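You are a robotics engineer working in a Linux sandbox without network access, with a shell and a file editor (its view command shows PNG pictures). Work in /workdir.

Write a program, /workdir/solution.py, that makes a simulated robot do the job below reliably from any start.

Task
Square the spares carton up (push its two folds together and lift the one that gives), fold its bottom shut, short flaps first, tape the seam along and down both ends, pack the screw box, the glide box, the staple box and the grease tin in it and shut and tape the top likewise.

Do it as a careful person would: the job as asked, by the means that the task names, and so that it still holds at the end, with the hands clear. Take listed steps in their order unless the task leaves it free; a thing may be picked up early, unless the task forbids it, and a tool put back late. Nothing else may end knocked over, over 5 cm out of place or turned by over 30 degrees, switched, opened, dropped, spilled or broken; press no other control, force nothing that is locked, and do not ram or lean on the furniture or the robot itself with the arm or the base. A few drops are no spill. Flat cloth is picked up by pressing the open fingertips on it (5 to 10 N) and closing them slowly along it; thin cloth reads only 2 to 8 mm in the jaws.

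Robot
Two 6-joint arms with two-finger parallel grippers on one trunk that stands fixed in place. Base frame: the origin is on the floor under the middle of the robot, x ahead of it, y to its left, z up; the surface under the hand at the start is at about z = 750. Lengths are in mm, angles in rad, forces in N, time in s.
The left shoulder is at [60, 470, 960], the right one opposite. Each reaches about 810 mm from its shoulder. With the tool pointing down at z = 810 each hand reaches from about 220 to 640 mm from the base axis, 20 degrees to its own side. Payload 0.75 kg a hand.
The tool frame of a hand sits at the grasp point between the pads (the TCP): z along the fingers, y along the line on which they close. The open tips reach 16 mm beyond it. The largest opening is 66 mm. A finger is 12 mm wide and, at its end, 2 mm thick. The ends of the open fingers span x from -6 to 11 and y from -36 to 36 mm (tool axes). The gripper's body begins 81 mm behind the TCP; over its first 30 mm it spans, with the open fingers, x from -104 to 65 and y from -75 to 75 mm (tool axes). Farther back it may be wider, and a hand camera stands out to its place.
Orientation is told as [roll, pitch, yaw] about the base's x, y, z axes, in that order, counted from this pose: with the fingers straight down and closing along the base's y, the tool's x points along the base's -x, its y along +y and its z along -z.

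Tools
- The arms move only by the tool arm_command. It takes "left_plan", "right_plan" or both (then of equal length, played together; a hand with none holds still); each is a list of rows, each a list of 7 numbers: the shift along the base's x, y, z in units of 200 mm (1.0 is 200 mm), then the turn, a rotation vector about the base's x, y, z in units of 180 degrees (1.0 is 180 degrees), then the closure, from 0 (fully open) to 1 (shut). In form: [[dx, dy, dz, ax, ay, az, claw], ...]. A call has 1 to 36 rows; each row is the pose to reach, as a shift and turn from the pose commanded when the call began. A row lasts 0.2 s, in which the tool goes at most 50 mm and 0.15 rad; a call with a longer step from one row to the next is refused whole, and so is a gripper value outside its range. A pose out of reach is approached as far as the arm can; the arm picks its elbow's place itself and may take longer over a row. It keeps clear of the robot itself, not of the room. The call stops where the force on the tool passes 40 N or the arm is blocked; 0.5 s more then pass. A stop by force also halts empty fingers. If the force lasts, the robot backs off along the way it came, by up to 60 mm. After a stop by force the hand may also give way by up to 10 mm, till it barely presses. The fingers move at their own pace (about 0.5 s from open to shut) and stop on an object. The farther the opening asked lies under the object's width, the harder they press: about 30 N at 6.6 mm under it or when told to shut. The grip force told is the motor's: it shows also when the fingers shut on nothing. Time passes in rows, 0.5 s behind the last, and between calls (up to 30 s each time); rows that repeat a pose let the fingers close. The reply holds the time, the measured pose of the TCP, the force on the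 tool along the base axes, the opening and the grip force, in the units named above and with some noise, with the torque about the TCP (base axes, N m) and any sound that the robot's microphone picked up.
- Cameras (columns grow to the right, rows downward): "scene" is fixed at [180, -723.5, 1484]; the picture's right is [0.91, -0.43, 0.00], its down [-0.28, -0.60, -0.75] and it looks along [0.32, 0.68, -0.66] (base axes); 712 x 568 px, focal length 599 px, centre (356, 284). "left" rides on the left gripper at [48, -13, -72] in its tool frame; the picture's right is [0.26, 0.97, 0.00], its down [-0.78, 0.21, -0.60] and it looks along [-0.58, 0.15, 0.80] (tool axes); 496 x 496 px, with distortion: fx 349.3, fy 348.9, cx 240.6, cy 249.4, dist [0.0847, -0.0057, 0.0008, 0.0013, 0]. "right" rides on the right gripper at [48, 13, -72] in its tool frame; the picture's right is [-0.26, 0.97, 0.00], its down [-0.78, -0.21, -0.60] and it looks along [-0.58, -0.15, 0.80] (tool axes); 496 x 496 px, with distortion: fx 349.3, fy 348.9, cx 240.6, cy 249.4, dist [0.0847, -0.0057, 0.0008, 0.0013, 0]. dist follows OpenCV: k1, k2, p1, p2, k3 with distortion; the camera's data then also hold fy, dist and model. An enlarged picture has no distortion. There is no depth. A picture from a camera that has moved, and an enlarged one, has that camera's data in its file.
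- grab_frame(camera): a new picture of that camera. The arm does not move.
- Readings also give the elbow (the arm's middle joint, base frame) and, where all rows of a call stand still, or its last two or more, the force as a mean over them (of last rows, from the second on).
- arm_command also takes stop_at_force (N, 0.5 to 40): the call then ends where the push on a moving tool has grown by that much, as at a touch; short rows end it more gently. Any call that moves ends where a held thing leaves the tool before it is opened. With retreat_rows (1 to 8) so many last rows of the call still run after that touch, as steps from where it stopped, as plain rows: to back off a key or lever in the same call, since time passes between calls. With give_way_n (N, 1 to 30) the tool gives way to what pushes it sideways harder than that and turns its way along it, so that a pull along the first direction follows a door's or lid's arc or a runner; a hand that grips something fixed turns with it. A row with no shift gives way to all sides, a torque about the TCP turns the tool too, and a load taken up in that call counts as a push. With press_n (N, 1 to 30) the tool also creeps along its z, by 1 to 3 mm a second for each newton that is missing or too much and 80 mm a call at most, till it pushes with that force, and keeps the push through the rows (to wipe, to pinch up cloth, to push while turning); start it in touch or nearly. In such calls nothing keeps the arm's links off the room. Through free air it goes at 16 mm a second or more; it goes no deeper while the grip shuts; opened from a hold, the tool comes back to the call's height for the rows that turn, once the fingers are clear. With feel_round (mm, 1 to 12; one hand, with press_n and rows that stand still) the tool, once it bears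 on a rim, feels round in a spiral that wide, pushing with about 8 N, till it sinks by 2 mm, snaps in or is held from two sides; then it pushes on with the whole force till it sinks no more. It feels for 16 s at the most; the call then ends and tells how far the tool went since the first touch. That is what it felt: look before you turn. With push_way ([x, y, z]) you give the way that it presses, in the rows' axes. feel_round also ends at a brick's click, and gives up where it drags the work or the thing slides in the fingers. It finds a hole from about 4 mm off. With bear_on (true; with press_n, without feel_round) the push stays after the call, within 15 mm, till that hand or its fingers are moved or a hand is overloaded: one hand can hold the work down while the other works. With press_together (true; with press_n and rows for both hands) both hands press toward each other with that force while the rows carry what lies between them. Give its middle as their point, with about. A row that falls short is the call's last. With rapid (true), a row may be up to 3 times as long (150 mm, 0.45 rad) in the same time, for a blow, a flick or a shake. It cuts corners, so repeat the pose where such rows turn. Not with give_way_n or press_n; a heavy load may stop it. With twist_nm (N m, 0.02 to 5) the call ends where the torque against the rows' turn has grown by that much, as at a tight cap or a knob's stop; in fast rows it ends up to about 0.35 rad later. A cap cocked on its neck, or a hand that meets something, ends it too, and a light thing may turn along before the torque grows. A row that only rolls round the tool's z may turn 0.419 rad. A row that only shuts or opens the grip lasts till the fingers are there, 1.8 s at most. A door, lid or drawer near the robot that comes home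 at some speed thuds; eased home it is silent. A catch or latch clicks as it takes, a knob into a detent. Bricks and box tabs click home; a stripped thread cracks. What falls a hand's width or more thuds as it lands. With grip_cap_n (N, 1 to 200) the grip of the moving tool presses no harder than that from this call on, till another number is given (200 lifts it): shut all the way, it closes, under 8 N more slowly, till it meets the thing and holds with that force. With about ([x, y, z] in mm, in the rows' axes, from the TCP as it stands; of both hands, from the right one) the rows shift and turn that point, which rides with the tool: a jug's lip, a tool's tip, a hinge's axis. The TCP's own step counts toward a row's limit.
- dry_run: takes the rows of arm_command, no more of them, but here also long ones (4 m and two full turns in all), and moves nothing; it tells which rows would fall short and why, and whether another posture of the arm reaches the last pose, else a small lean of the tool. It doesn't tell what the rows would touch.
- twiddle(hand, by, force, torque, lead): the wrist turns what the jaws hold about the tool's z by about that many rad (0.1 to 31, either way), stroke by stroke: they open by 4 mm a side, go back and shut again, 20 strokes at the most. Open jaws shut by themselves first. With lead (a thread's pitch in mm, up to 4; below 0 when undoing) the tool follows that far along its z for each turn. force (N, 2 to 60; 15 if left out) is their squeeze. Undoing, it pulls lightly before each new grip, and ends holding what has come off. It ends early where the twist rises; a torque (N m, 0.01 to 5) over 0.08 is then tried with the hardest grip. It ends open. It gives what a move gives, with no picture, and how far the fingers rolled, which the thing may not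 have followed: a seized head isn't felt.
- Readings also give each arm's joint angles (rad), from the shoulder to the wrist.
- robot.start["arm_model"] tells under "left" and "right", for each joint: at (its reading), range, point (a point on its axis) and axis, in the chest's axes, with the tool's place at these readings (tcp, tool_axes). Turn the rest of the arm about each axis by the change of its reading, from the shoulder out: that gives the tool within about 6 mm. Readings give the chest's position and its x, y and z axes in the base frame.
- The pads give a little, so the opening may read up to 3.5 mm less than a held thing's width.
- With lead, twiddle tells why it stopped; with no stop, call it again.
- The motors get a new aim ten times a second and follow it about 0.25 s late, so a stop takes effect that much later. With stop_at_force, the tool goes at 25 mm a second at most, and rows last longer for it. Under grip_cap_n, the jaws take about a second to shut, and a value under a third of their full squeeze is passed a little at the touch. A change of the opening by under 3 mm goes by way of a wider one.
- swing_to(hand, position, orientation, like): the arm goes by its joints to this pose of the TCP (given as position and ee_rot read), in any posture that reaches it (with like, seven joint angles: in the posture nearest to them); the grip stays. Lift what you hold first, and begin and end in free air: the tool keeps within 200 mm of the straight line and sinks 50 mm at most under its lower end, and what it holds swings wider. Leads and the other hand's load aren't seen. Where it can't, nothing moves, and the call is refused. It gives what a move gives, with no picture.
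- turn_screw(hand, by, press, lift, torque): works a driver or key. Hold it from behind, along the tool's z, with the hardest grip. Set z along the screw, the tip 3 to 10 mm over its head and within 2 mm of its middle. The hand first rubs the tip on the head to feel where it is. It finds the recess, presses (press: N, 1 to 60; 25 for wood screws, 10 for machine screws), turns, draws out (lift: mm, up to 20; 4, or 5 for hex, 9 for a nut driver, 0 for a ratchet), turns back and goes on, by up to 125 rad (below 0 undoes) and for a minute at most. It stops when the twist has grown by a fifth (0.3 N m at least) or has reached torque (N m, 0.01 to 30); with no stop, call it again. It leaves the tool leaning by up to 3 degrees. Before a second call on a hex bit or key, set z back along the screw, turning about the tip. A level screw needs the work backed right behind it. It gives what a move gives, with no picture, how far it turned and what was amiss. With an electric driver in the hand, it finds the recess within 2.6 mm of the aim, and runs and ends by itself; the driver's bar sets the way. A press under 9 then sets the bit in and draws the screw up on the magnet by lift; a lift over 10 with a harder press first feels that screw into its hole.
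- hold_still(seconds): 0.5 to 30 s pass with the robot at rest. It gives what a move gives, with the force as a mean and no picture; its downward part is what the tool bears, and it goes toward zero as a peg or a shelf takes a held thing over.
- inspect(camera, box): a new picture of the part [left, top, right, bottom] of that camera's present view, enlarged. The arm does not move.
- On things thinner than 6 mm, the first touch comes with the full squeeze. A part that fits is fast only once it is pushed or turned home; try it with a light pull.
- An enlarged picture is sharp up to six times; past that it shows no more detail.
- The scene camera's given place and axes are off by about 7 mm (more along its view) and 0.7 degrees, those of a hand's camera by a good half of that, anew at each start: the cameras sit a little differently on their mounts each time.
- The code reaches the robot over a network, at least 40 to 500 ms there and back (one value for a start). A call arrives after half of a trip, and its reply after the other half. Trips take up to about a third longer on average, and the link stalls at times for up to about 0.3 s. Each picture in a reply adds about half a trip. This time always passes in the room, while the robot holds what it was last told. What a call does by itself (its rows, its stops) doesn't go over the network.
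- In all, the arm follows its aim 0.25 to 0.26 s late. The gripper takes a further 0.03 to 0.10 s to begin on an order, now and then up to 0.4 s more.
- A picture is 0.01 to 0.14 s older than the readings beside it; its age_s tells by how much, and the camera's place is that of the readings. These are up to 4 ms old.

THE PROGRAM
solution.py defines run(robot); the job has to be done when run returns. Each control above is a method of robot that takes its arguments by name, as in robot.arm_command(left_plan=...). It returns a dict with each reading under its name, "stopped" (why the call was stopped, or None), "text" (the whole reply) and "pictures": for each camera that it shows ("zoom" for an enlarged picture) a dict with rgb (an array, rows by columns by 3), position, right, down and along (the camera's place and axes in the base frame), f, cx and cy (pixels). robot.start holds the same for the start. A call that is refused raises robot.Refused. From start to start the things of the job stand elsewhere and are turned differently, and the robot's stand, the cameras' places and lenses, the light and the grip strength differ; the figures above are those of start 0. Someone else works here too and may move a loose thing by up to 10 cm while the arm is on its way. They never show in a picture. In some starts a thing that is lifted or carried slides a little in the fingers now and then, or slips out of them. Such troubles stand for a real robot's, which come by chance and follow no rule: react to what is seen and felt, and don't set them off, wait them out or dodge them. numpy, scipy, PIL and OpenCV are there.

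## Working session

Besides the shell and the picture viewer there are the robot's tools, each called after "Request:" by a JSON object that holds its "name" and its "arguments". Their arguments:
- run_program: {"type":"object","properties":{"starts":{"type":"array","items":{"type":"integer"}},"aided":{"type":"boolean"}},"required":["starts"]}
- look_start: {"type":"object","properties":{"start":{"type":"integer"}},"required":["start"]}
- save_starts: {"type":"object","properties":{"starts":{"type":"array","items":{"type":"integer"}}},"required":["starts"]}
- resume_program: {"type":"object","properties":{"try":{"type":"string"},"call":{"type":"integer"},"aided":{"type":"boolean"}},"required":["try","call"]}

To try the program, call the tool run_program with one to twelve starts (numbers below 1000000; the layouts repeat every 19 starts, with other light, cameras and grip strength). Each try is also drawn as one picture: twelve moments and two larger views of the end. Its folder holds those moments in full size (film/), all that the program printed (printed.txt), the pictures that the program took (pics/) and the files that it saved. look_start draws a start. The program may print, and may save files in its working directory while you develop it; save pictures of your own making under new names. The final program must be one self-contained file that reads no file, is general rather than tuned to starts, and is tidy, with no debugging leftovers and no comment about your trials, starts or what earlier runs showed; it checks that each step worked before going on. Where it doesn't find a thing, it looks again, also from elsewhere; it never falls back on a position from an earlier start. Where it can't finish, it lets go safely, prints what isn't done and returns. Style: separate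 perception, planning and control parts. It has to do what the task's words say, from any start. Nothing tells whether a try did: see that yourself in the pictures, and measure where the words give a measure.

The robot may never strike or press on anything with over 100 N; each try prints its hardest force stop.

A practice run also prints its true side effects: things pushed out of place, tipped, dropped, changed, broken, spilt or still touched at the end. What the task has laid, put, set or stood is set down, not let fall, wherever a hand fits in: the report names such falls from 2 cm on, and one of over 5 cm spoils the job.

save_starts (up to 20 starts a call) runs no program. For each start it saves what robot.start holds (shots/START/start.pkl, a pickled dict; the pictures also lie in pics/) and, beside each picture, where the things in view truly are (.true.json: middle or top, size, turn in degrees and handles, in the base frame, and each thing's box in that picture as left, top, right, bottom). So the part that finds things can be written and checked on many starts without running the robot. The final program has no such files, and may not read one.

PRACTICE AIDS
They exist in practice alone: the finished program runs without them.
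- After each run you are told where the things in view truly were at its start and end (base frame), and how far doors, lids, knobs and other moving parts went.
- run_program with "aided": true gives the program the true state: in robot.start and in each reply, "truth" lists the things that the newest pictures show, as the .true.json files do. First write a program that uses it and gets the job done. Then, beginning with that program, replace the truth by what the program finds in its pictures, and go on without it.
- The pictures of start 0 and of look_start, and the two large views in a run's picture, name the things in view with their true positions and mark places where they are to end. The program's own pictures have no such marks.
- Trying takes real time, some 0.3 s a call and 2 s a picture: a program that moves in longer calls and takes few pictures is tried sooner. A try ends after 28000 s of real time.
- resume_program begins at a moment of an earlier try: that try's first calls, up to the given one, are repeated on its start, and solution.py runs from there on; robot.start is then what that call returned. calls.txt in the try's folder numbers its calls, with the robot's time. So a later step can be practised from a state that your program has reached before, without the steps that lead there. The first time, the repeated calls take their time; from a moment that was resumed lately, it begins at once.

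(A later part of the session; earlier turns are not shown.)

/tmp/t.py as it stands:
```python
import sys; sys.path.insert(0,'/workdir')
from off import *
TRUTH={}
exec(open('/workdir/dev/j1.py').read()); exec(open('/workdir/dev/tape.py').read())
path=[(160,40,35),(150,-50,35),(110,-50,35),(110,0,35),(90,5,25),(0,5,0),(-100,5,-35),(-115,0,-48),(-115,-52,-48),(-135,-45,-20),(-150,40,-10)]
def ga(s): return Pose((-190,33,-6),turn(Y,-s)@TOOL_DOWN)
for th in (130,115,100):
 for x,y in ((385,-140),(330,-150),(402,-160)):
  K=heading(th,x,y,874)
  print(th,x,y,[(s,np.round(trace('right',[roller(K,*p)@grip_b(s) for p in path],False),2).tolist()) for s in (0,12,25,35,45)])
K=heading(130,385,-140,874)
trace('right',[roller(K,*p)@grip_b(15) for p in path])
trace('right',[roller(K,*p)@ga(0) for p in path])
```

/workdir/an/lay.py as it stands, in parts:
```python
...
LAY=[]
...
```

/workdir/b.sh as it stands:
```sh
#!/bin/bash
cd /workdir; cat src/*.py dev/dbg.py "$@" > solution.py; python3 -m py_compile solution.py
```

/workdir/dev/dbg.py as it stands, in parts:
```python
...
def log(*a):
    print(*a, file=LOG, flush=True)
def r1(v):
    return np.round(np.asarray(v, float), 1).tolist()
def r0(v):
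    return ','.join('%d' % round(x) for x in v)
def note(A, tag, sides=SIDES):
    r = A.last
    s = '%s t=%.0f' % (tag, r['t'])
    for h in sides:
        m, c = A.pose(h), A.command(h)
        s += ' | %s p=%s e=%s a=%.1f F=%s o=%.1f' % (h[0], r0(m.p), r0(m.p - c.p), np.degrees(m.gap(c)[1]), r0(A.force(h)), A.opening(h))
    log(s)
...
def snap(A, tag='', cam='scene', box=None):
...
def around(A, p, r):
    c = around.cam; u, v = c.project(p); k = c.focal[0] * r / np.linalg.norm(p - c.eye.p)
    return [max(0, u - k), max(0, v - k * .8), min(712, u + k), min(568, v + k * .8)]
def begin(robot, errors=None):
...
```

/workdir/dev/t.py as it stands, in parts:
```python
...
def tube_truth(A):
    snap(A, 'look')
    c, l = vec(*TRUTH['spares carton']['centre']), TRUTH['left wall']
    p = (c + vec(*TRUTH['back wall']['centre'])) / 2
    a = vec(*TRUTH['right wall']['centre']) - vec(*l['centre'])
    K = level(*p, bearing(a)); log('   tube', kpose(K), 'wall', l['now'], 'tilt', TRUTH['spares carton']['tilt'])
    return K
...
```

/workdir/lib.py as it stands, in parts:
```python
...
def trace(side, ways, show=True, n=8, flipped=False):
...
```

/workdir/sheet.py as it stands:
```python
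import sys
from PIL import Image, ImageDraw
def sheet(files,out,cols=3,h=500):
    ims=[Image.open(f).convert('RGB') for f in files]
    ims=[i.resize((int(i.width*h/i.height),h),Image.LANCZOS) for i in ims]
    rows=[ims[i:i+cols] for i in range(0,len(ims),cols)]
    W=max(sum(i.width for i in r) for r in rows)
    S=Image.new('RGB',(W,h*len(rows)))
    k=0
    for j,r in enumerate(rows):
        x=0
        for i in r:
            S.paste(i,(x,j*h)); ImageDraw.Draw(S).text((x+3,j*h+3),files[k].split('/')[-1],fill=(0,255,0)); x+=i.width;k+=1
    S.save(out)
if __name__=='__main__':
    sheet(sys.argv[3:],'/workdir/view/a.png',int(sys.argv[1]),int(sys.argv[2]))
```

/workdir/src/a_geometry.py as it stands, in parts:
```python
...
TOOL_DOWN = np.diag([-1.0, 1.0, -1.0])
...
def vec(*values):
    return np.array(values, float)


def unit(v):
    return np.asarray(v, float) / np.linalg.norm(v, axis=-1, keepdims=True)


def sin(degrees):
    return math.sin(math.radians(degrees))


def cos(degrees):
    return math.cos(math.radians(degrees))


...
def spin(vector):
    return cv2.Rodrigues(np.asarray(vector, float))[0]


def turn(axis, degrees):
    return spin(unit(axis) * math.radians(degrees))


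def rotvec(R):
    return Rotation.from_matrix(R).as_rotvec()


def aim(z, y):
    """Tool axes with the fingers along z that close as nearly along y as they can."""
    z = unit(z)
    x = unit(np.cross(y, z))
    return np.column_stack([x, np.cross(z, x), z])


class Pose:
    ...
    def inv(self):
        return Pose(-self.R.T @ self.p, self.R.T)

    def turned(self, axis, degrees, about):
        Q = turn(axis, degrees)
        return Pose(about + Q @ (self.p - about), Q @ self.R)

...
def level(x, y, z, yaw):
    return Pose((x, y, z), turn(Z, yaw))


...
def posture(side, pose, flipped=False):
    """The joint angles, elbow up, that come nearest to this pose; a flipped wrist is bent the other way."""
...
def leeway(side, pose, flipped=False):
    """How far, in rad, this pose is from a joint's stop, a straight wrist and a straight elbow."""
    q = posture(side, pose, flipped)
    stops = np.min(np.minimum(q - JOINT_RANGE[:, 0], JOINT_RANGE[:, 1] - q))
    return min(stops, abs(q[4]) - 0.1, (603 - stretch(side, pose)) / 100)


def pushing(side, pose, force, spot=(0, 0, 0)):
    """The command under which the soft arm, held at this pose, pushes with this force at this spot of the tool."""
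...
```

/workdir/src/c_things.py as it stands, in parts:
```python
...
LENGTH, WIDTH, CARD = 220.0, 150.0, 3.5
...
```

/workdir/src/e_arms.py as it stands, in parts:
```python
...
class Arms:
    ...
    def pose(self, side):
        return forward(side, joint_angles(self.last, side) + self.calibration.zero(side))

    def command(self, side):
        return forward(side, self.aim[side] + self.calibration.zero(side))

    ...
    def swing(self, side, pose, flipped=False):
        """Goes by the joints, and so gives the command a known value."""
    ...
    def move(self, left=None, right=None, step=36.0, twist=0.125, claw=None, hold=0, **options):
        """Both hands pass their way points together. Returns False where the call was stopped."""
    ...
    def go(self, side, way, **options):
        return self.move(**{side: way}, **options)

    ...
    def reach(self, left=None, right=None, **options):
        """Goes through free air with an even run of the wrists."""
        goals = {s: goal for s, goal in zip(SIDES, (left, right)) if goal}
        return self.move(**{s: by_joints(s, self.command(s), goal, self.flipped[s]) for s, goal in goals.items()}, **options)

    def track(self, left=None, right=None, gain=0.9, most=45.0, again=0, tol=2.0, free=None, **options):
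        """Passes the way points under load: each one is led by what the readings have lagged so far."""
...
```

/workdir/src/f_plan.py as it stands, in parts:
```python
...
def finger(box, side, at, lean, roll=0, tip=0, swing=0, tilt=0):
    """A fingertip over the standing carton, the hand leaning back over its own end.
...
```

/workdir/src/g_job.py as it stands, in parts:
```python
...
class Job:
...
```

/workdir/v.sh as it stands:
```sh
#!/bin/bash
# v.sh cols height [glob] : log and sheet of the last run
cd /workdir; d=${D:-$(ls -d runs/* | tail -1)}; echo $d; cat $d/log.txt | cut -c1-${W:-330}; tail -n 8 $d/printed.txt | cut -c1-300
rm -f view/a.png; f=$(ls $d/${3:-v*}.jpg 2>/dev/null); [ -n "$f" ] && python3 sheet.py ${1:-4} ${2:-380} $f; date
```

```bash
cd /workdir; python3 - <<'E'
exec(open('an/lay.py').read().split("if __name__")[0])
print(list(LAY[0]))
for n,T in enumerate(LAY):
    g=T.get('red tape gun') or T.get('tape gun'); l=T.get('carton leaflet')
    print(n,T['spares carton']['centre'][:2],g and (g['centre'],g['yaw']),l and l['centre'][:2])
import re
for f in sorted(glob.glob('runs/*/log.txt')):
    m=re.search(r'gun (\S+) y(\S+)',open(f).read())
    if m: print(f,m.groups())
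E
```

```text
['spares carton', 'screw box', 'inside', 'glide box', 'staple box', 'grease tin', 'left bottom flap', 'front bottom flap', 'left wall', 'back bottom flap', 'left top flap', 'back wall', 'front top flap', 'right bottom flap', 'picking tray', 'right wall']
0 [442.0, -150.0] None None
1 [429.0, -150.0] None None
2 [341.0, 27.0] None None
3 [350.0, -94.0] None None
4 [407.0, -150.0] None None
5 [445, -66] None None
6 [429.0, -200.0] None None
7 [389.0, -217.0] None None
8 [393.0, -140.0] None None
9 [329.0, 0.0] None [670.0, -110.0]
10 [336.0, -64.0] None None
11 [370.0, -106.0] None None
12 [385.0, -47.0] None None
13 [434.0, -67.0] None None
14 [329.0, 0.0] None [670.0, -110.0]
15 [362.0, -162.0] None None
16 [421.0, -57.0] None None
17 [379.0, -100.0] None None
18 [404.0, -136.0] None None
runs/007_start17/log.txt ('409,-530,779', '0')
runs/008_start14/log.txt ('359,-430,779', '0')
runs/010_start17/log.txt ('409,-530,779', '0')
runs/011_start17/log.txt ('409,-530,779', '0')
runs/012_start17/log.txt ('409,-530,779', '0')
runs/013_start16/log.txt ('459,-530,779', '0')
runs/015_start17/log.txt ('409,-530,779', '0')
runs/016_start16/log.txt ('459,-530,779', '0')
runs/018_start16/log.txt ('459,-530,779', '0')
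runs/020_start17/log.txt ('404,-531,834', '-2')
runs/021_start17/log.txt ('408,-536,852', '-1')
runs/022_start17/log.txt ('408,-536,852', '-1')
runs/023_start17/log.txt ('408,-536,852', '-1')
runs/024_start17/log.txt ('408,-536,852', '-1')
runs/025_start16/log.txt ('459,-530,779', '0')
runs/027_start16/log.txt ('459,-530,779', '0')
runs/028_start16/log.txt ('459,-530,779', '0')
runs/029_start16/log.txt ('459,-530,779', '0')
runs/031_start16/log.txt ('459,-530,779', '0')
runs/032_start16/log.txt ('459,-530,779', '0')
runs/033_start16/log.txt ('442,-520,853', '2')
runs/034_start16/log.txt ('354,-387,965', '84')
runs/035_start16/log.txt ('446,-525,1012', '2')
runs/036_start16/log.txt ('353,-364,970', '89')
runs/037_start16/log.txt ('376,-429,993', '89')
runs/038_start16/log.txt ('357,-345,1006', '99')
runs/039_start16/log.txt ('370,-132,1053', '94')
runs/040_start16/log.txt ('459,-530,779', '0')
runs/041_start16/log.txt ('459,-530,779', '0')
runs/042_start16/log.txt ('459,-530,779', '0')
runs/043_start16/log.txt ('459,-530,779', '0')
runs/044_start16/log.txt ('443,-512,1057', '4')
runs/045_start16/log.txt ('513,-527,910', '1')
runs/046_start16/log.txt ('515,-527,1009', '1')
runs/047_start16/log.txt ('580,-332,1052', '155')
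runs/048_start16/log.txt ('580,-332,1052', '155')
runs/054_start3/log.txt ('408,-530,779', '1')
```

```bash
cd /workdir; cat >> src/f_plan.py <<'E'
def gun_grip(slant):
    """The right hand on the gun's handle, in the gun's frame; the fingers slant toward the nose."""
    return Pose((-200, 33, -4), turn(Y, -slant) @ turn(Z, 180) @ TOOL_DOWN)


class Strip:
    """The way of the gun's roller: up the right end wall, along the seam and down the left end wall.

    Places on it are told as the length of tape from the middle of the seam, in the direction of travel."""

    ROLLER, LEG = 12.0, 58.0
    HALF, TOP = LENGTH / 2 + CARD, 48 + CARD
    BEND = ROLLER * math.pi / 2
    REACH = HALF + BEND + LEG
    LEANS = ((-HALF - BEND, -HALF, 0, HALF, HALF + BEND), (24, 22, 0, -44, -50))

    def __init__(self, box, hold):
        self.box, self.hold = box, hold

    def spot(self, s):
        """The roller's middle, the face's normal and the direction of travel."""
        end, beyond = -np.sign(s), max(abs(s) - self.HALF, 0)
        angle = end * 90 * min(beyond / self.BEND, 1)
        normal, ahead = vec(sin(angle), 0, cos(angle)), vec(-cos(angle), 0, sin(angle))
        edge = vec(end * min(abs(s), self.HALF), 0, self.TOP - max(beyond - self.BEND, 0))
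        return self.box @ (edge + self.ROLLER * normal), self.box.R @ normal, self.box.R @ ahead

    def gun(self, s, off=0.0, lean=None):
        middle, normal, _ = self.spot(s)
        lean = np.interp(s, *self.LEANS) if lean is None else lean
        nose, back = vec(-sin(lean), 0, -cos(lean)), vec(cos(lean), 0, -sin(lean))
        return Pose(middle + off * normal, self.box.R @ np.column_stack([nose, back, np.cross(nose, back)]))

    def hand(self, s, press=0.0, pull=0.0, off=0.0, lean=None):
        """The command that presses the roller on; the gun yields in the pads by 1.5 mm for each newton."""
        _, normal, ahead = self.spot(s)
        gun, force = self.gun(s, off, lean), pull * ahead - press * normal
        gun = gun.turned(gun.R[:, 2], 0.43 * (force @ gun.R[:, 1]), gun @ self.hold.p)
        return pushing('right', gun @ self.hold, force, self.hold.inv().p)


E
python3 - <<'E'
exec(open('lib.py').read())
H=gun_grip(48)
for gx,gy in ((359,-430),(409,-530),(459,-530),(459,-630)):
    G=level(gx+141.5,gy-50.5,779,0); print(posture('right',G@gun_grip(8)),round(leeway('right',G@gun_grip(8)),2))
for z in (874,799):
  for x in (330,402):
    for y in (-150,-200):
        K=level(x,y,z,-50); S=Strip(K,H)
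        ways=[S.gun(s)@H for s in np.linspace(-S.REACH,S.REACH,21)]+[S.gun(S.REACH,0,-25)@H]
        L=[finger(K,'left',(25,0,51.5),44),finger(K,'left',(60,57,51.5),48,0,0,-60)]
        print(z,x,y,trace('right',ways,show=(x==402 and y==-150 and z==799)),[round(leeway('left',l),2) for l in L])
E
```

```text
[ 0.11  0.13  2.61 -0.06  0.26 -2.98] 0.07
[-0.29  0.25  2.4   0.11  0.37  2.75] 0.27
[-0.24  0.34  2.22  0.08  0.45  2.83] 0.22
[-0.52  0.42  2.07  0.13  0.54  2.51] 0.44
874 330 -150 (np.float64(0.36), np.float64(0.07)) [np.float64(0.51), np.float64(0.59)]
874 330 -200 (np.float64(0.55), np.float64(0.05)) [np.float64(0.29), np.float64(0.43)]
874 402 -150 (np.float64(0.4), np.float64(0.05)) [np.float64(0.48), np.float64(0.33)]
874 402 -200 (np.float64(0.69), np.float64(0.05)) [np.float64(0.05), np.float64(-0.02)]
799 330 -150 (np.float64(0.49), np.float64(0.07)) [np.float64(0.35), np.float64(0.48)]
799 330 -200 (np.float64(0.56), np.float64(0.06)) [np.float64(0.31), np.float64(0.34)]
0 [ 557. -329.  962.] 455 [ 0.02  0.36  1.64  0.94  0.95 -1.01]
1 [ 557. -329.  981.] 461 [ 0.02  0.33  1.61  0.91  0.98 -0.96]
2 [ 557. -329. 1000.] 468 [ 0.02  0.31  1.57  0.88  1.02 -0.91]
3 [ 557. -329. 1019.] 476 [ 0.02  0.29  1.53  0.85  1.06 -0.85]
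4 [ 546. -316. 1035.] 472 [ 0.06  0.24  1.55  0.81  1.03 -0.81]
5 [ 527. -293. 1042.] 457 [ 0.14  0.16  1.63  0.75  0.95 -0.76]
6 [ 507. -269. 1047.] 444 [ 0.23  0.09  1.69  0.67  0.86 -0.69]
7 [ 487. -245. 1052.] 434 [ 0.33  0.03  1.74  0.56  0.79 -0.58]
8 [ 467. -221. 1057.] 426 [ 0.44 -0.01  1.78  0.41  0.72 -0.43]
9 [ 447. -197. 1060.] 422 [ 0.55 -0.04  1.8   0.23  0.68 -0.25]
10 [ 426. -173. 1062.] 421 [ 0.68 -0.06  1.8   0.02  0.66 -0.04]
11 [ 397. -138. 1065.] 426 [ 0.86 -0.04  1.78 -0.32  0.71  0.28]
12 [ 368. -104. 1064.] 436 [ 1.04  0.01  1.73 -0.58  0.82  0.52]
13 [ 340.  -69. 1060.] 452 [ 1.19  0.1   1.65 -0.76  0.96  0.66]
14 [ 311.  -36. 1053.] 473 [ 1.32  0.22  1.55 -0.88  1.11  0.73]
15 [ 284.   -3. 1042.] 497 [ 1.43  0.36  1.42 -0.96  1.25  0.74]
16 [ 257.   29. 1029.] 523 [ 1.51  0.51  1.25 -1.03  1.39  0.72]
17 [ 240.   50. 1003.] 539 [ 1.56  0.65  1.14 -1.08  1.47  0.7 ]
18 [240.  50. 984.] 535 [ 1.56  0.66  1.18 -1.09  1.44  0.75]
19 [240.  50. 965.] 531 [ 1.56  0.69  1.2  -1.09  1.42  0.79]
20 [240.  50. 946.] 527 [ 1.56  0.71  1.22 -1.1   1.4   0.83]
21 [289.  -9. 988.] 461 [ 1.37  0.32  1.61 -0.91  1.    0.93]
799 402 -150 (np.float64(0.51), np.float64(0.06)) [np.float64(0.37), np.float64(0.3)]
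799 402 -200 (np.float64(0.56), np.float64(0.05)) [np.float64(0.16), np.float64(0.07)]
```

```bash
cd /workdir; python3 - <<'E'
import re
s=open('src/g_job.py').read()
# debugging calls go on lines of their own, marked for removal
out=[]
for l in s.rstrip().split('\n'):
    m=re.match(r'^(\s*)(.*?); ((?:log|dbg|tips|look)\(.*)$',l)
    if m: out+= [m[1]+m[2], m[1]+m[3]+'  #D']
    elif l.strip().startswith('log('): out.append(l+'  #D')
    else: out.append(l)
s='\n'.join(out)+'''

    def take_gun(self, gun):
        """Grips the handle lightly and lifts it about the nose, till the handle's end bears on the hand."""
        arms, grip = self.arms, gun @ gun_grip(8)
        arms.swing('right', grip + 130 * Z)
        arms.go('right', grip + 45 * Z, claw={'right': 0})
        arms.track(right=[grip + 15 * Z, grip], step=12, again=1)
        arms.grip('right', 1, hold=5, grip_cap_n=12)
        note(arms, 'grip', ['right'])  #D
        held, nose = arms.command('right'), gun @ vec(0, 0, -29)
        way = [Pose(held.turned(gun.R[:, 1], angle, nose).p, held.R) for angle in (15, 30, 45)]
        arms.go('right', way + [way[-1] + 50 * Z], step=15, hold=3)
        arms.grip('right', 1, hold=3, grip_cap_n=200)
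        note(arms, 'firm', ['right'])  #D

    def hold_down(self, pose, claw, force):
        """The left fingertips come down on the long flaps and bear on them."""
        arms = self.arms
        arms.reach(left=pose + 85 * Z, claw={'left': claw})
        arms.track(left=[pose + 60 * Z, pose + 25 * Z], step=14, free=Z)
        arms.go('left', [pushing('left', pose, -f * Z, (3, 0, 16)) for f in (force / 3, force)], step=12, hold=1)

    def tape(self, strip):
        arms, end = self.arms, strip.REACH

        def roll(start, stop, press, pull=2.0):
            way = np.linspace(start, stop, 2 + int(abs(stop - start) / 6))
            ok = arms.go('right', [strip.hand(s, press, pull) for s in way], step=12)
            tlog(self, strip, stop)  #D

        arms.track(right=[strip.hand(-end, off=off) for off in (25, 10)], step=14, again=1)
        tlog(self, strip, -end)  #D
        arms.go('right', [strip.hand(-end, press) for press in (0, 4, 8)], step=6, hold=1)
        tlog(self, strip, -end)  #D
        roll(-end, -strip.HALF - strip.BEND - 10, 8)
        roll(-strip.HALF - strip.BEND - 10, -strip.HALF + 10, 8)
        roll(-strip.HALF + 10, -25, 9)
        arms.go('left', arms.pose('left') + 40 * Z, step=15)
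        self.hold_down(finger(strip.box, 'left', (60, 57, strip.TOP), 48, swing=-60), 0.4, 18)
        tlog(self, strip, -25)  #D
        roll(-25, strip.HALF - 10, 9)
        roll(strip.HALF - 10, strip.HALF + strip.BEND + 10, 8)
        roll(strip.HALF + strip.BEND + 10, end, 7)
        for lean in (-40, -30, -20):
            arms.go('right', strip.hand(end, 6, lean=lean), step=10)
            tlog(self, strip, end)  #D
        arms.go('right', [strip.hand(end, off=off, lean=-20) for off in (0, 40)], step=10)
        tlog(self, strip, end)  #D


'''
open('src/g_job.py','w').write(s)
E
cat >> dev/t.py <<'E'
CALS = {3: [-0.03116, 6e-05, 0.00137, 0.04718, 0.04098, 0.00616, -1.45747, -1.02282, -2.85704, -0.00068, -0.00227, -0.00126, 0.0111, 0.00426, -0.00264, 0.00238, -0.01788, 0.07342, 5.67014, -2.41342, 2.3945, -0.00521, 0.00018, -0.00081, 2.65512, 4.87017, 13.06769, -0.00502, -0.0165, -0.0008],
 6: [-0.01697, -0.01125, 0.00333, 0.01628, 0.02305, 0.00437, -1.47577, 3.15749, -13.33942, 0.00111, 0.00178, 0.00183, 0.02615, -0.00311, -0.00659, -0.04821, -0.01874, -0.04166, -3.50786, 0.54028, -0.70083, 0.00373, -0.00176, -0.00063, 1.90778, -0.66462, 1.40949, -0.01146, -0.00186, -0.01072]}
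FLAT = {3: level(350, -94, 750, -89), 6: level(429, -200, 750, -90)}
def gun_truth():
    g = TRUTH['red tape gun']; return level(*g['centre'], g['yaw']) @ Pose((141.5, -50.5, 0))
def true_gun(G):
    g = TRUTH['red tape gun']
    def make(x): return Pose(G.p + x[:3], spin(x[3:] / 100) @ G.R)
    def res(x):
        T = make(x); yaw = math.radians(g['yaw'])
        return np.r_[T @ vec(-141.5, 50.5, 0) - g['centre'], T @ vec(-234.5, 33, 0) - g['handles'][0], math.degrees(math.acos(T.R[2, 2])) - g['tilt'],
                     57 * (T.R[1, 0] * math.cos(yaw) - T.R[0, 0] * math.sin(yaw)), x[3:] * .03]
    return make(least_squares(res, np.zeros(6)).x)
def tlog(J, S, s):
    A, K = J.arms, S.box; snap(A, 'tape', box=around(A, K.p + vec(0, 0, 50), 230))
    G = A.pose('right') @ S.hold.inv(); T = K.inv() @ true_gun(G); z = T.R[:, 2]; top = vec(0, 0, 51.5)
    log('     s %d want %s read %s TRUE %s' % (s, r0(K.inv() @ S.spot(s)[0] - top), r0(K.inv() @ G.p - top), r0(T.p - top)), 'lean %.0f yaw %.1f tilt %.1f' % (math.degrees(math.atan2(-T.R[0, 0], -T.R[2, 0])), math.degrees(math.asin(z[0])), math.degrees(math.asin(z[2]))),
        'F', r0(A.force('right') @ K.R), 'left', r0(K.inv() @ (A.pose('left') @ vec(3, 0, 16)) - top), r0(A.force('left') @ K.R))
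E
cat > dev/x1.py <<'E'
def run(robot):
    A = begin(robot, CALS[3]); J = Job(A, None)
    K = tube_truth(A)
    A.swing('left', finger(K, 'left', (40, 0, 170), 44))
    G = gun_truth(); J.take_gun(G)
    H = gun_grip(48); S = Strip(K, H)
    up = A.command('right'); A.go('right', up + (1130 - up.p[2]) * Z)
    P = S.hand(-S.REACH, off=60); A.reach(right=P + 150 * Z); A.go('right', P + 40 * Z, hold=1)
    snap(A, 'gun'); H2 = true_gun(A.pose('right') @ H.inv()).inv() @ A.pose('right'); d = H2 @ H.inv(); log('H', r1(H2.p), r1(np.degrees(rotvec(d.R))))
    S.hold = H2
    J.hold_down(finger(K, 'left', (25, 0, S.TOP), 44), 0, 16)
    S.box = tube_truth(A)
    J.tape(S)
    A.move(A.pose('left') + 100 * Z, A.pose('right') + 100 * Z); snap(A, 'end', box=around(A, K.p + vec(0, 0, 50), 200)); snap(A, 'end', 'left')
E
./b.sh dev/t.py dev/x1.py
```

```text
Sorry: IndentationError: unexpected indent (solution.py, line 734)
```

Request:
{"name": "resume_program", "arguments": {"try": "057_start3", "call": 103, "aided": true}}

```text
start 3: the program crashed; ended at 196 s after 0 calls; force stops 0; side effects: none; picture: runs/058_start3/film.png
truly, at the start (base frame, mm): spares carton middle [350.0, -94.0, 752.0], turned -89.0 degrees; screw box middle [411.0, 369.0, 771.0], turned -161.0 degrees; spares carton inside top [308.0, -95.0, 828.0], turned -89.0 degrees; glide box middle [358.0, 240.0, 781.0], turned -161.0 degrees; staple box middle [324.0, 336.0, 768.0], turned -161.0 degrees; grease tin middle [445.0, 270.0, 774.0], turned -161.0 degrees; spares carton left bottom flap middle [267.0, -61.0, 758.0], turned to 0.0 degrees (shut 90.0, open 0.0); spares carton left wall middle [349.0, -59.0, 758.0], turned to 2.0 degrees (shut 90.0, open 0.0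); spares carton front bottom flap middle [264.0, -96.0, 752.0], turned to 0.0 degrees (shut 90.0, open 0.0); picking tray middle [384.0, 304.0, 757.0], turned -161.0 degrees; spares carton left top flap middle [431.0, -57.0, 758.0], turned to 0.0 degrees (shut 90.0, open 0.0); spares carton front top flap middle [436.0, -92.0, 752.0], turned to 0.0 degrees (shut 90.0, open 0.0); spares carton back bottom flap middle [268.0, -246.0, 761.0], turned to 0.0 degrees (shut 90.0, open 0.0); spares carton back wall middle [354.0, -244.0, 761.0], turned to 178.0 degrees (shut 90.0, open 0.0); spares carton right bottom flap middle [272.0, -281.0, 754.0], turned to -0.0 degrees (shut 90.0, open 0.0); spares carton right wall middle [355.0, -279.0, 754.0], turned to 2.0 degrees (shut 90.0, open 0.0)
truly, at the end (base frame, mm): spares carton middle [281.0, -205.0, 874.0], turned -47.0 degrees; screw box middle [411.0, 369.0, 771.0], turned -161.0 degrees; glide box middle [358.0, 240.0, 781.0], turned -161.0 degrees; staple box middle [324.0, 336.0, 768.0], turned -161.0 degrees; grease tin middle [445.0, 270.0, 774.0], turned -161.0 degrees; spares carton front bottom flap middle [302.0, -186.0, 948.0], turned to 47.4 degrees (shut 90.0, open 0.0); spares carton back bottom flap middle [375.0, -121.0, 948.0], turned to 46.9 degrees (shut 90.0, open 0.0); spares carton right bottom flap middle [389.0, -207.0, 918.0], turned to 90.2 degrees (shut 90.0, open 0.0); spares carton left bottom flap middle [288.0, -99.0, 918.0], turned to 90.8 degrees (shut 90.0, open 0.0); spares carton back wall middle [396.0, -102.0, 874.0], turned to 90.8 degrees (shut 90.0, open 0.0); spares carton right wall middle [414.0, -236.0, 874.0], turned to 89.2 degrees (shut 90.0, open 0.0); spares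 carton left wall middle [263.0, -71.0, 874.0], turned to 89.2 degrees (shut 90.0, open 0.0); spares carton front top flap middle [282.0, -204.0, 788.0], turned to 0.9 degrees (shut 90.0, open 0.0); spares carton right top flap middle [414.0, -236.0, 792.0], turned to -0.0 degrees (shut 90.0, open 0.0); spares carton back top flap middle [395.0, -103.0, 788.0], turned to 1.4 degrees (shut 90.0, open 0.0); spares carton left top flap middle [263.0, -71.0, 792.0], turned to -0.0 degrees (shut 90.0, open 0.0)
truly, parts that move: spares carton left bottom flap turns from 90 (shut) to 0 (open) degrees: 0 at the start, 0 to 162.8 on the way, 90.8 at the end; spares carton left wall turns from 90 (shut) to 0 (open) degrees: 2 at the start, 2 to 135 on the way, 89.2 at the end; spares carton front bottom flap turns from 90 (shut) to 0 (open) degrees: 0 at the start, 0 to 90.4 on the way, 47.4 at the end; spares carton left top flap turns from 90 (shut) to 0 (open) degrees: 0 at the start, 0 to 0 on the way, -0 at the end; spares carton front top flap turns from 90 (shut) to 0 (open) degrees: 0 at the start, -0.5 to 0.9 on the way, 0.9 at the end; spares carton back bottom flap turns from 90 (shut) to 0 (open) degrees: 0 at the start, 0 to 90.4 on the way, 46.9 at the end; spares carton back wall turns from 90 (shut) to 0 (open) degrees: 178 at the start, 45 to 178 on the way, 90.8 at the end; spares carton right bottom flap turns from 90 (shut) to 0 (open) degrees: -0 at the start, -0 to 162.5 on the way, 90.2 at the end
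Traceback (most recent call last):
  File "solution.py", line 734
    dbg(self, folds, '78')  #D
IndentationError: unexpected indent
```

```bash
cd /workdir; W=200 ./v.sh 5 300
```

```text
runs/058_start3
          ~~~~~~~~~~~~~~^^^^^^^^^^^^^^^
  File "<frozen runpy>", line 293, in run_path
  File "<frozen runpy>", line 266, in _get_code_from_file
  File "solution.py", line 734
    dbg(self, folds, '78')  #D
IndentationError: unexpected indent
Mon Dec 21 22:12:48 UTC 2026cat: runs/058_start3/log.txt: No such file or directory
```

View /workdir/view/a.png

```text
The path /workdir/view/a.png does not exist. Please provide a valid path.
```

```bash
cd /workdir; sed -i "s/^ *dbg(self, folds, '78')  #D/        dbg(self, folds, '78')  #D/" src/g_job.py; ./b.sh dev/t.py dev/x1.py && echo built
```

```text
built
```

Request:
{"name": "resume_program", "arguments": {"try": "057_start3", "call": 103, "aided": true}}

```text
start 3: the program crashed; ended at 199 s after 5 calls; force stops 0; side effects: none; picture: runs/059_start3/film.png
truly, at the start (base frame, mm): spares carton middle [350.0, -94.0, 752.0], turned -89.0 degrees; screw box middle [411.0, 369.0, 771.0], turned -161.0 degrees; spares carton inside top [308.0, -95.0, 828.0], turned -89.0 degrees; glide box middle [358.0, 240.0, 781.0], turned -161.0 degrees; staple box middle [324.0, 336.0, 768.0], turned -161.0 degrees; grease tin middle [445.0, 270.0, 774.0], turned -161.0 degrees; spares carton left bottom flap middle [267.0, -61.0, 758.0], turned to 0.0 degrees (shut 90.0, open 0.0); spares carton left wall middle [349.0, -59.0, 758.0], turned to 2.0 degrees (shut 90.0, open 0.0); spares carton front bottom flap middle [264.0, -96.0, 752.0], turned to 0.0 degrees (shut 90.0, open 0.0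); picking tray middle [384.0, 304.0, 757.0], turned -161.0 degrees; spares carton left top flap middle [431.0, -57.0, 758.0], turned to 0.0 degrees (shut 90.0, open 0.0); spares carton front top flap middle [436.0, -92.0, 752.0], turned to 0.0 degrees (shut 90.0, open 0.0); spares carton back bottom flap middle [268.0, -246.0, 761.0], turned to 0.0 degrees (shut 90.0, open 0.0); spares carton back wall middle [354.0, -244.0, 761.0], turned to 178.0 degrees (shut 90.0, open 0.0); spares carton right bottom flap middle [272.0, -281.0, 754.0], turned to -0.0 degrees (shut 90.0, open 0.0); spares carton right wall middle [355.0, -279.0, 754.0], turned to 2.0 degrees (shut 90.0, open 0.0)
truly, at the end (base frame, mm): spares carton middle [281.0, -205.0, 874.0], turned -47.0 degrees; screw box middle [411.0, 369.0, 771.0], turned -161.0 degrees; glide box middle [358.0, 240.0, 781.0], turned -161.0 degrees; staple box middle [324.0, 336.0, 768.0], turned -161.0 degrees; grease tin middle [445.0, 270.0, 774.0], turned -161.0 degrees; spares carton front bottom flap middle [302.0, -186.0, 948.0], turned to 47.4 degrees (shut 90.0, open 0.0); spares carton right bottom flap middle [389.0, -207.0, 918.0], turned to 90.2 degrees (shut 90.0, open 0.0); spares carton back bottom flap middle [375.0, -121.0, 948.0], turned to 46.9 degrees (shut 90.0, open 0.0); spares carton left bottom flap middle [288.0, -99.0, 918.0], turned to 90.8 degrees (shut 90.0, open 0.0); spares carton right wall middle [414.0, -236.0, 874.0], turned to 89.2 degrees (shut 90.0, open 0.0); spares carton left wall middle [263.0, -71.0, 874.0], turned to 89.2 degrees (shut 90.0, open 0.0); spares carton back wall middle [396.0, -102.0, 874.0], turned to 90.8 degrees (shut 90.0, open 0.0); spares carton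 front top flap middle [282.0, -204.0, 788.0], turned to 0.9 degrees (shut 90.0, open 0.0); spares carton right top flap middle [414.0, -236.0, 792.0], turned to -0.0 degrees (shut 90.0, open 0.0); spares carton back top flap middle [395.0, -103.0, 788.0], turned to 1.4 degrees (shut 90.0, open 0.0); carton leaflet middle [720.0, -210.0, 963.0], turned -90.0 degrees
truly, parts that move: spares carton left bottom flap turns from 90 (shut) to 0 (open) degrees: 0 at the start, 0 to 90.8 on the way, 90.8 at the end; spares carton left wall turns from 90 (shut) to 0 (open) degrees: 2 at the start, 2 to 89.2 on the way, 89.2 at the end; spares carton front bottom flap turns from 90 (shut) to 0 (open) degrees: 0 at the start, 0 to 47.4 on the way, 47.4 at the end; spares carton left top flap turns from 90 (shut) to 0 (open) degrees: 0 at the start, 0 to 0 on the way, 0 at the end; spares carton front top flap turns from 90 (shut) to 0 (open) degrees: 0 at the start, 0 to 0.9 on the way, 0.9 at the end; spares carton back bottom flap turns from 90 (shut) to 0 (open) degrees: 0 at the start, 0 to 46.9 on the way, 46.9 at the end; spares carton back wall turns from 90 (shut) to 0 (open) degrees: 178 at the start, 90.8 to 178 on the way, 90.8 at the end; spares carton right bottom flap turns from 90 (shut) to 0 (open) degrees: -0 at the start, -0 to 90.2 on the way, 90.2 at the end
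Traceback (most recent call last):
  File "solution.py", line 955, in run
    G = gun_truth(); J.take_gun(G)
  File "solution.py", line 937, in gun_truth
    g = TRUTH['red tape gun']; return level(*g['centre'], g['yaw']) @ Pose((141.5, -50.5, 0))
        ~~~~~^^^^^^^^^^^^^^^^
KeyError: 'red tape gun'
```

```bash
cd /workdir; W=200 ./v.sh 5 300
```

```text
runs/059_start3
  snap 1 look bbf=47 fbf=47 lbf=91 lw=89 rbf=90 | ton 281,-205,874 y-47 t90
   tube 338,-154,874 yaw -48 wall 89.2 tilt 90
  File "solution.py", line 955, in run
    G = gun_truth(); J.take_gun(G)
  File "solution.py", line 937, in gun_truth
    g = TRUTH['red tape gun']; return level(*g['centre'], g['yaw']) @ Pose((141.5, -50.5, 0))
        ~~~~~^^^^^^^^^^^^^^^^
KeyError: 'red tape gun'
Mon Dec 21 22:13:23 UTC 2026
```

```bash
cd /workdir; cat >> src/f_plan.py <<'E'
def viewpoint(side, mount, target, toward, distance, now):
    """A hand pose whose camera sees the target from this distance, looking about this way."""
    joints, best = posture(side, now), {}
    for tilt, azimuth in [(0, 0)] + [(t, a) for t in (12, 24) for a in range(0, 360, 60)]:
        axes = aim(toward, Y if abs(unit(toward)[1]) < 0.7 else X) @ turn(Z, azimuth) @ turn(X, tilt)
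        for roll in range(0, 360, 20):
            pose = Pose(target - distance * axes[:, 2], axes @ turn(Z, roll)) @ mount.inv()
            best[pose] = (tilt + 300 * max(0, 0.25 - leeway(side, pose))
                          + 6 * np.linalg.norm((posture(side, pose) - joints) * (1, 1, 1, 1, 1, 0.5)))
    return min(best, key=best.get)


E
cat >> dev/t.py <<'E'
def view(A, side, target, toward, distance, tag='view'):
    P = viewpoint(side, A.calibration.mount[side], target, toward, distance, A.command(side)); log('   view', r0(P.p), r1(posture(side, P)))
    A.swing(side, P); return snap(A, tag, side)
E
sed -i "s/    G = gun_truth(); J.take_gun(G)/    view(A, 'right', vec(410, -540, 780), -Z, 400); G = gun_truth(); J.take_gun(G)/" dev/x1.py; ./b.sh dev/t.py dev/x1.py && echo built
```

```text
built
```

Request:
{"name": "resume_program", "arguments": {"try": "057_start3", "call": 103, "aided": true}}

```text
start 3: the program ran to its end; ended at 300 s after 60 calls; force stops 0; side effects: tape gun is still touched; picture: runs/060_start3/film.png
truly, at the start (base frame, mm): spares carton middle [350.0, -94.0, 752.0], turned -89.0 degrees; screw box middle [411.0, 369.0, 771.0], turned -161.0 degrees; spares carton inside top [308.0, -95.0, 828.0], turned -89.0 degrees; glide box middle [358.0, 240.0, 781.0], turned -161.0 degrees; staple box middle [324.0, 336.0, 768.0], turned -161.0 degrees; grease tin middle [445.0, 270.0, 774.0], turned -161.0 degrees; spares carton left bottom flap middle [267.0, -61.0, 758.0], turned to 0.0 degrees (shut 90.0, open 0.0); spares carton left wall middle [349.0, -59.0, 758.0], turned to 2.0 degrees (shut 90.0, open 0.0); spares carton front bottom flap middle [264.0, -96.0, 752.0], turned to 0.0 degrees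 (shut 90.0, open 0.0); picking tray middle [384.0, 304.0, 757.0], turned -161.0 degrees; spares carton left top flap middle [431.0, -57.0, 758.0], turned to 0.0 degrees (shut 90.0, open 0.0); spares carton front top flap middle [436.0, -92.0, 752.0], turned to 0.0 degrees (shut 90.0, open 0.0); spares carton back bottom flap middle [268.0, -246.0, 761.0], turned to 0.0 degrees (shut 90.0, open 0.0); spares carton back wall middle [354.0, -244.0, 761.0], turned to 178.0 degrees (shut 90.0, open 0.0); spares carton right bottom flap middle [272.0, -281.0, 754.0], turned to -0.0 degrees (shut 90.0, open 0.0); spares carton right wall middle [355.0, -279.0, 754.0], turned to 2.0 degrees (shut 90.0, open 0.0)
truly, at the end (base frame, mm): spares carton middle [202.0, -81.0, 872.0], turned -80.0 degrees; screw box middle [411.0, 369.0, 771.0], turned -161.0 degrees; spares carton inside top [276.0, -67.0, 916.0], turned -80.0 degrees; glide box middle [358.0, 240.0, 781.0], turned -161.0 degrees; grease tin middle [445.0, 270.0, 774.0], turned -161.0 degrees; red tape gun middle [267.0, -58.0, 1127.0], turned -49.0 degrees; spares carton back bottom flap middle [325.0, -64.0, 950.0], turned to 46.2 degrees (shut 90.0, open 0.0); spares carton front bottom flap middle [223.0, -75.0, 951.0], turned to 38.4 degrees (shut 90.0, open 0.0); spares carton right bottom flap middle [291.0, -143.0, 920.0], turned to 90.3 degrees (shut 90.0, open 0.0); spares carton left bottom flap middle [263.0, 2.0, 916.0], turned to 90.7 degrees (shut 90.0, open 0.0); spares carton back wall middle [355.0, -61.0, 877.0], turned to 92.6 degrees (shut 90.0, open 0.0); spares carton right wall middle [297.0, -181.0, 877.0], turned to 87.4 degrees (shut 90.0, open 0.0); spares carton left wall middle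 [260.0, 39.0, 871.0], turned to 87.4 degrees (shut 90.0, open 0.0); spares carton back top flap middle [352.0, -64.0, 790.0], turned to 7.5 degrees (shut 90.0, open 0.0); spares carton right top flap middle [300.0, -183.0, 795.0], turned to -0.0 degrees (shut 90.0, open 0.0); spares carton left top flap middle [262.0, 37.0, 789.0], turned to 0.1 degrees (shut 90.0, open 0.0)
truly, parts that move: spares carton left bottom flap turns from 90 (shut) to 0 (open) degrees: 0 at the start, 0 to 111.3 on the way, 90.7 at the end; spares carton left wall turns from 90 (shut) to 0 (open) degrees: 2 at the start, 2 to 92.4 on the way, 87.4 at the end; spares carton front bottom flap turns from 90 (shut) to 0 (open) degrees: 0 at the start, 0 to 90.3 on the way, 38.4 at the end; spares carton left top flap turns from 90 (shut) to 0 (open) degrees: 0 at the start, 0 to 0.1 on the way, 0.1 at the end; spares carton front top flap turns from 90 (shut) to 0 (open) degrees: 0 at the start, -1.1 to 1.5 on the way, 1.4 at the end; spares carton back bottom flap turns from 90 (shut) to 0 (open) degrees: 0 at the start, 0 to 92 on the way, 46.2 at the end; spares carton back wall turns from 90 (shut) to 0 (open) degrees: 178 at the start, 87.6 to 178 on the way, 92.6 at the end; spares carton right bottom flap turns from 90 (shut) to 0 (open) degrees: -0 at the start, -0 to 119.4 on the way, 90.3 at the end
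```

```bash
cd /workdir; W=200 ./v.sh 5 300
```

```text
runs/060_start3
  snap 1 look bbf=47 fbf=47 lbf=91 lw=89 rbf=90 | ton 281,-205,874 y-47 t90
   tube 338,-154,874 yaw -48 wall 89.2 tilt 90
   view 409,-543,1092 [0.1, 0.1, 1.5, -0.6, 1.8, -1.5]
  snap 2 view bbf=47 fbf=47 lbf=91 rbf=90 | ton 281,-205,874 y-47 t90 | gun 408,-530,779 y1 t0
grip t=215 | r p=349,-547,774 e=-1,1,-1 a=0.5 F=0,0,3 o=22.0
firm t=221 | r p=427,-547,956 e=1,0,-3 a=0.6 F=2,0,-11 o=22.0
  snap 3 gun bbf=47 fbf=47 lbf=91 rbf=90 | ton 281,-205,874 y-47 t90 | gun 524,-376,1003 y132 t91
H [-201.1, 31.7, -16.6] [2.3, -1.5, 0.3]
  snap 4 look bbf=90 fbf=90 lbf=91 lw=89 rbf=90 | ton 282,-204,874 y-47 t90 | gun 523,-375,1001 y132 t90
   tube 339,-152,874 yaw -47 wall 89.1 tilt 90
  snap 5 tape bbf=90 fbf=90 lbf=91 lw=89 rbf=90 | ton 282,-203,874 y-47 t90 | gun 501,-328,975 y133 t89
     s -190 want 126,0,-58 read 134,-2,-58 TRUE 135,1,-58 lean 24 yaw -2.0 tilt 1.0 F 10,10,-4 left -25,2,0 2,0,14
  snap 6 tape bbf=90 fbf=90 lbf=91 lw=89 rbf=90 | ton 282,-203,874 y-47 t90 | gun 492,-314,972 y135 t89
     s -190 want 126,0,-58 read 105,0,-51 TRUE 124,1,-67 lean 21 yaw -0.3 tilt 1.0 F -1,-8,-5 left -25,2,0 2,0,16
      ~ 252.7 heard: rip, rip
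  snap 7 tape bbf=90 fbf=90 lbf=91 lw=89 rbf=90 | ton 282,-203,874 y-47 t90 | gun 494,-312,1021 y139 t90
     s -142 want 126,0,-10 read 99,5,2 TRUE 126,-5,-19 lean 20 yaw 6.0 tilt -0.1 F 7,3,-11 left -25,2,0 -2,2,16
  snap 8 tape bbf=90 fbf=90 lbf=91 lw=89 rbf=90 | ton 282,-203,874 y-47 t90 | gun 476,-307,1034 y148 t88
     s -103 want 104,0,12 read 106,-16,-6 TRUE 129,-17,-20 lean 11 yaw 6.0 tilt 1.8 F 8,10,1 left -25,1,0 1,-1,16
  snap 9 tape bbf=90 fbf=90 lbf=91 lw=89 rbf=90 | ton 281,-204,874 y-47 t90 | gun 427,-256,1062 y-71 t79
     s -25 want 25,0,12 read 71,-18,-8 TRUE 127,-38,-10 lean -16 yaw 15.1 tilt 10.9 F 13,12,0 left -25,0,0 0,0,17
      ~ 266.0 heard: snap
  snap 10 tape bbf=90 fbf=53 lbf=91 lw=89 rbf=92 | ton 253,-125,874 y-45 t90 | gun 398,-224,1052 y-59 t90
     s -25 want 25,0,12 read 24,-15,-3 TRUE 45,-8,-16 lean -1 yaw 2.7 tilt 0.1 F 3,6,-3 left -60,59,0 7,1,20
  snap 11 tape bbf=91 btf=17 fbf=25 lbf=97 lw=89 rbf=103 | ton 227,-92,874 y-62 t91 | gun 248,-43,1063 y-47 t85
     s 103 want -104,0,12 read -114,-1,-4 TRUE -84,1,-1 lean -42 yaw 5.4 tilt 5.0 F 13,-2,0 left -61,59,-3 3,0,20
  snap 12 tape bbf=91 btf=17 fbf=29 lbf=97 lw=89 rbf=102 | ton 227,-92,874 y-62 t91 | gun 241,-22,1048 y-49 t83
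     s 142 want -126,0,-10 read -87,5,1 TRUE -60,7,13 lean -63 yaw 1.6 tilt 7.0 F -6,8,3 left -61,59,-3 2,1,19
  snap 13 tape bbf=91 fbf=46 lbf=98 lw=89 rbf=102 | ton 226,-93,874 y-62 t91 | gun 250,-17,1031 y-45 t79
     s 190 want -126,0,-58 read -75,14,-14 TRUE -44,21,10 lean -70 yaw 5.9 tilt 10.9 F -3,11,16 left -61,59,-3 1,0,20
  snap 14 tape bbf=91 fbf=40 lbf=102 lw=89 rbf=106 | ton 228,-92,874 y-63 t91 | gun 260,-41,1044 y-45 t79
     s 190 want -126,0,-58 read -70,8,-14 TRUE -33,10,9 lean -62 yaw 7.5 tilt 10.9 F -8,8,9 left -61,61,-3 1,0,19
  snap 15 tape bbf=92 fbf=40 lbf=106 lw=89 rbf=112 | ton 230,-91,874 y-63 t91 | gun 279,-62,1055 y-45 t77
     s 190 want -126,0,-58 read -64,11,-15 TRUE -19,7,8 lean -55 yaw 11.3 tilt 13.0 F -9,7,13 left -61,61,-4 2,0,18
  snap 16 tape bbf=92 btf=18 fbf=40 lbf=111 lw=89 rbf=119 | ton 230,-91,874 y-63 t92 | gun 301,-86,1063 y-44 t77
     s 190 want -126,0,-58 read -55,15,-15 TRUE -1,6,7 lean -48 yaw 14.9 tilt 13.0 F -7,4,18 left -62,61,-4 2,1,18
      ! stopped stopped in row 7 (right hand): the arm was blocked; the commanded pose is now the measured
  snap 17 tape bbf=91 btf=16 fbf=35 lbf=102 lw=90 rbf=112 | ton 226,-93,874 y-63 t91 | gun 282,-69,1050 y-54 t70
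     s 190 want -126,0,-58 read -88,17,-34 TRUE -29,-17,-4 lean -48 yaw 11.3 tilt 19.9 F -8,10,7 left -61,60,-3 -4,0,2
  snap 18 end bbf=46 btf=8 fbf=38 lbf=91 lw=87 rbf=90 | ton 202,-81,872 y-80 t88 | gun 267,-58,1127 y-49 t86
  snap 19 end bbf=46 btf=8 fbf=38 lbf=91 lw=87 rbf=90 | ton 202,-81,872 y-80 t88 | gun 267,-58,1127 y-49 t86
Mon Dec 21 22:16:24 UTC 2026
```

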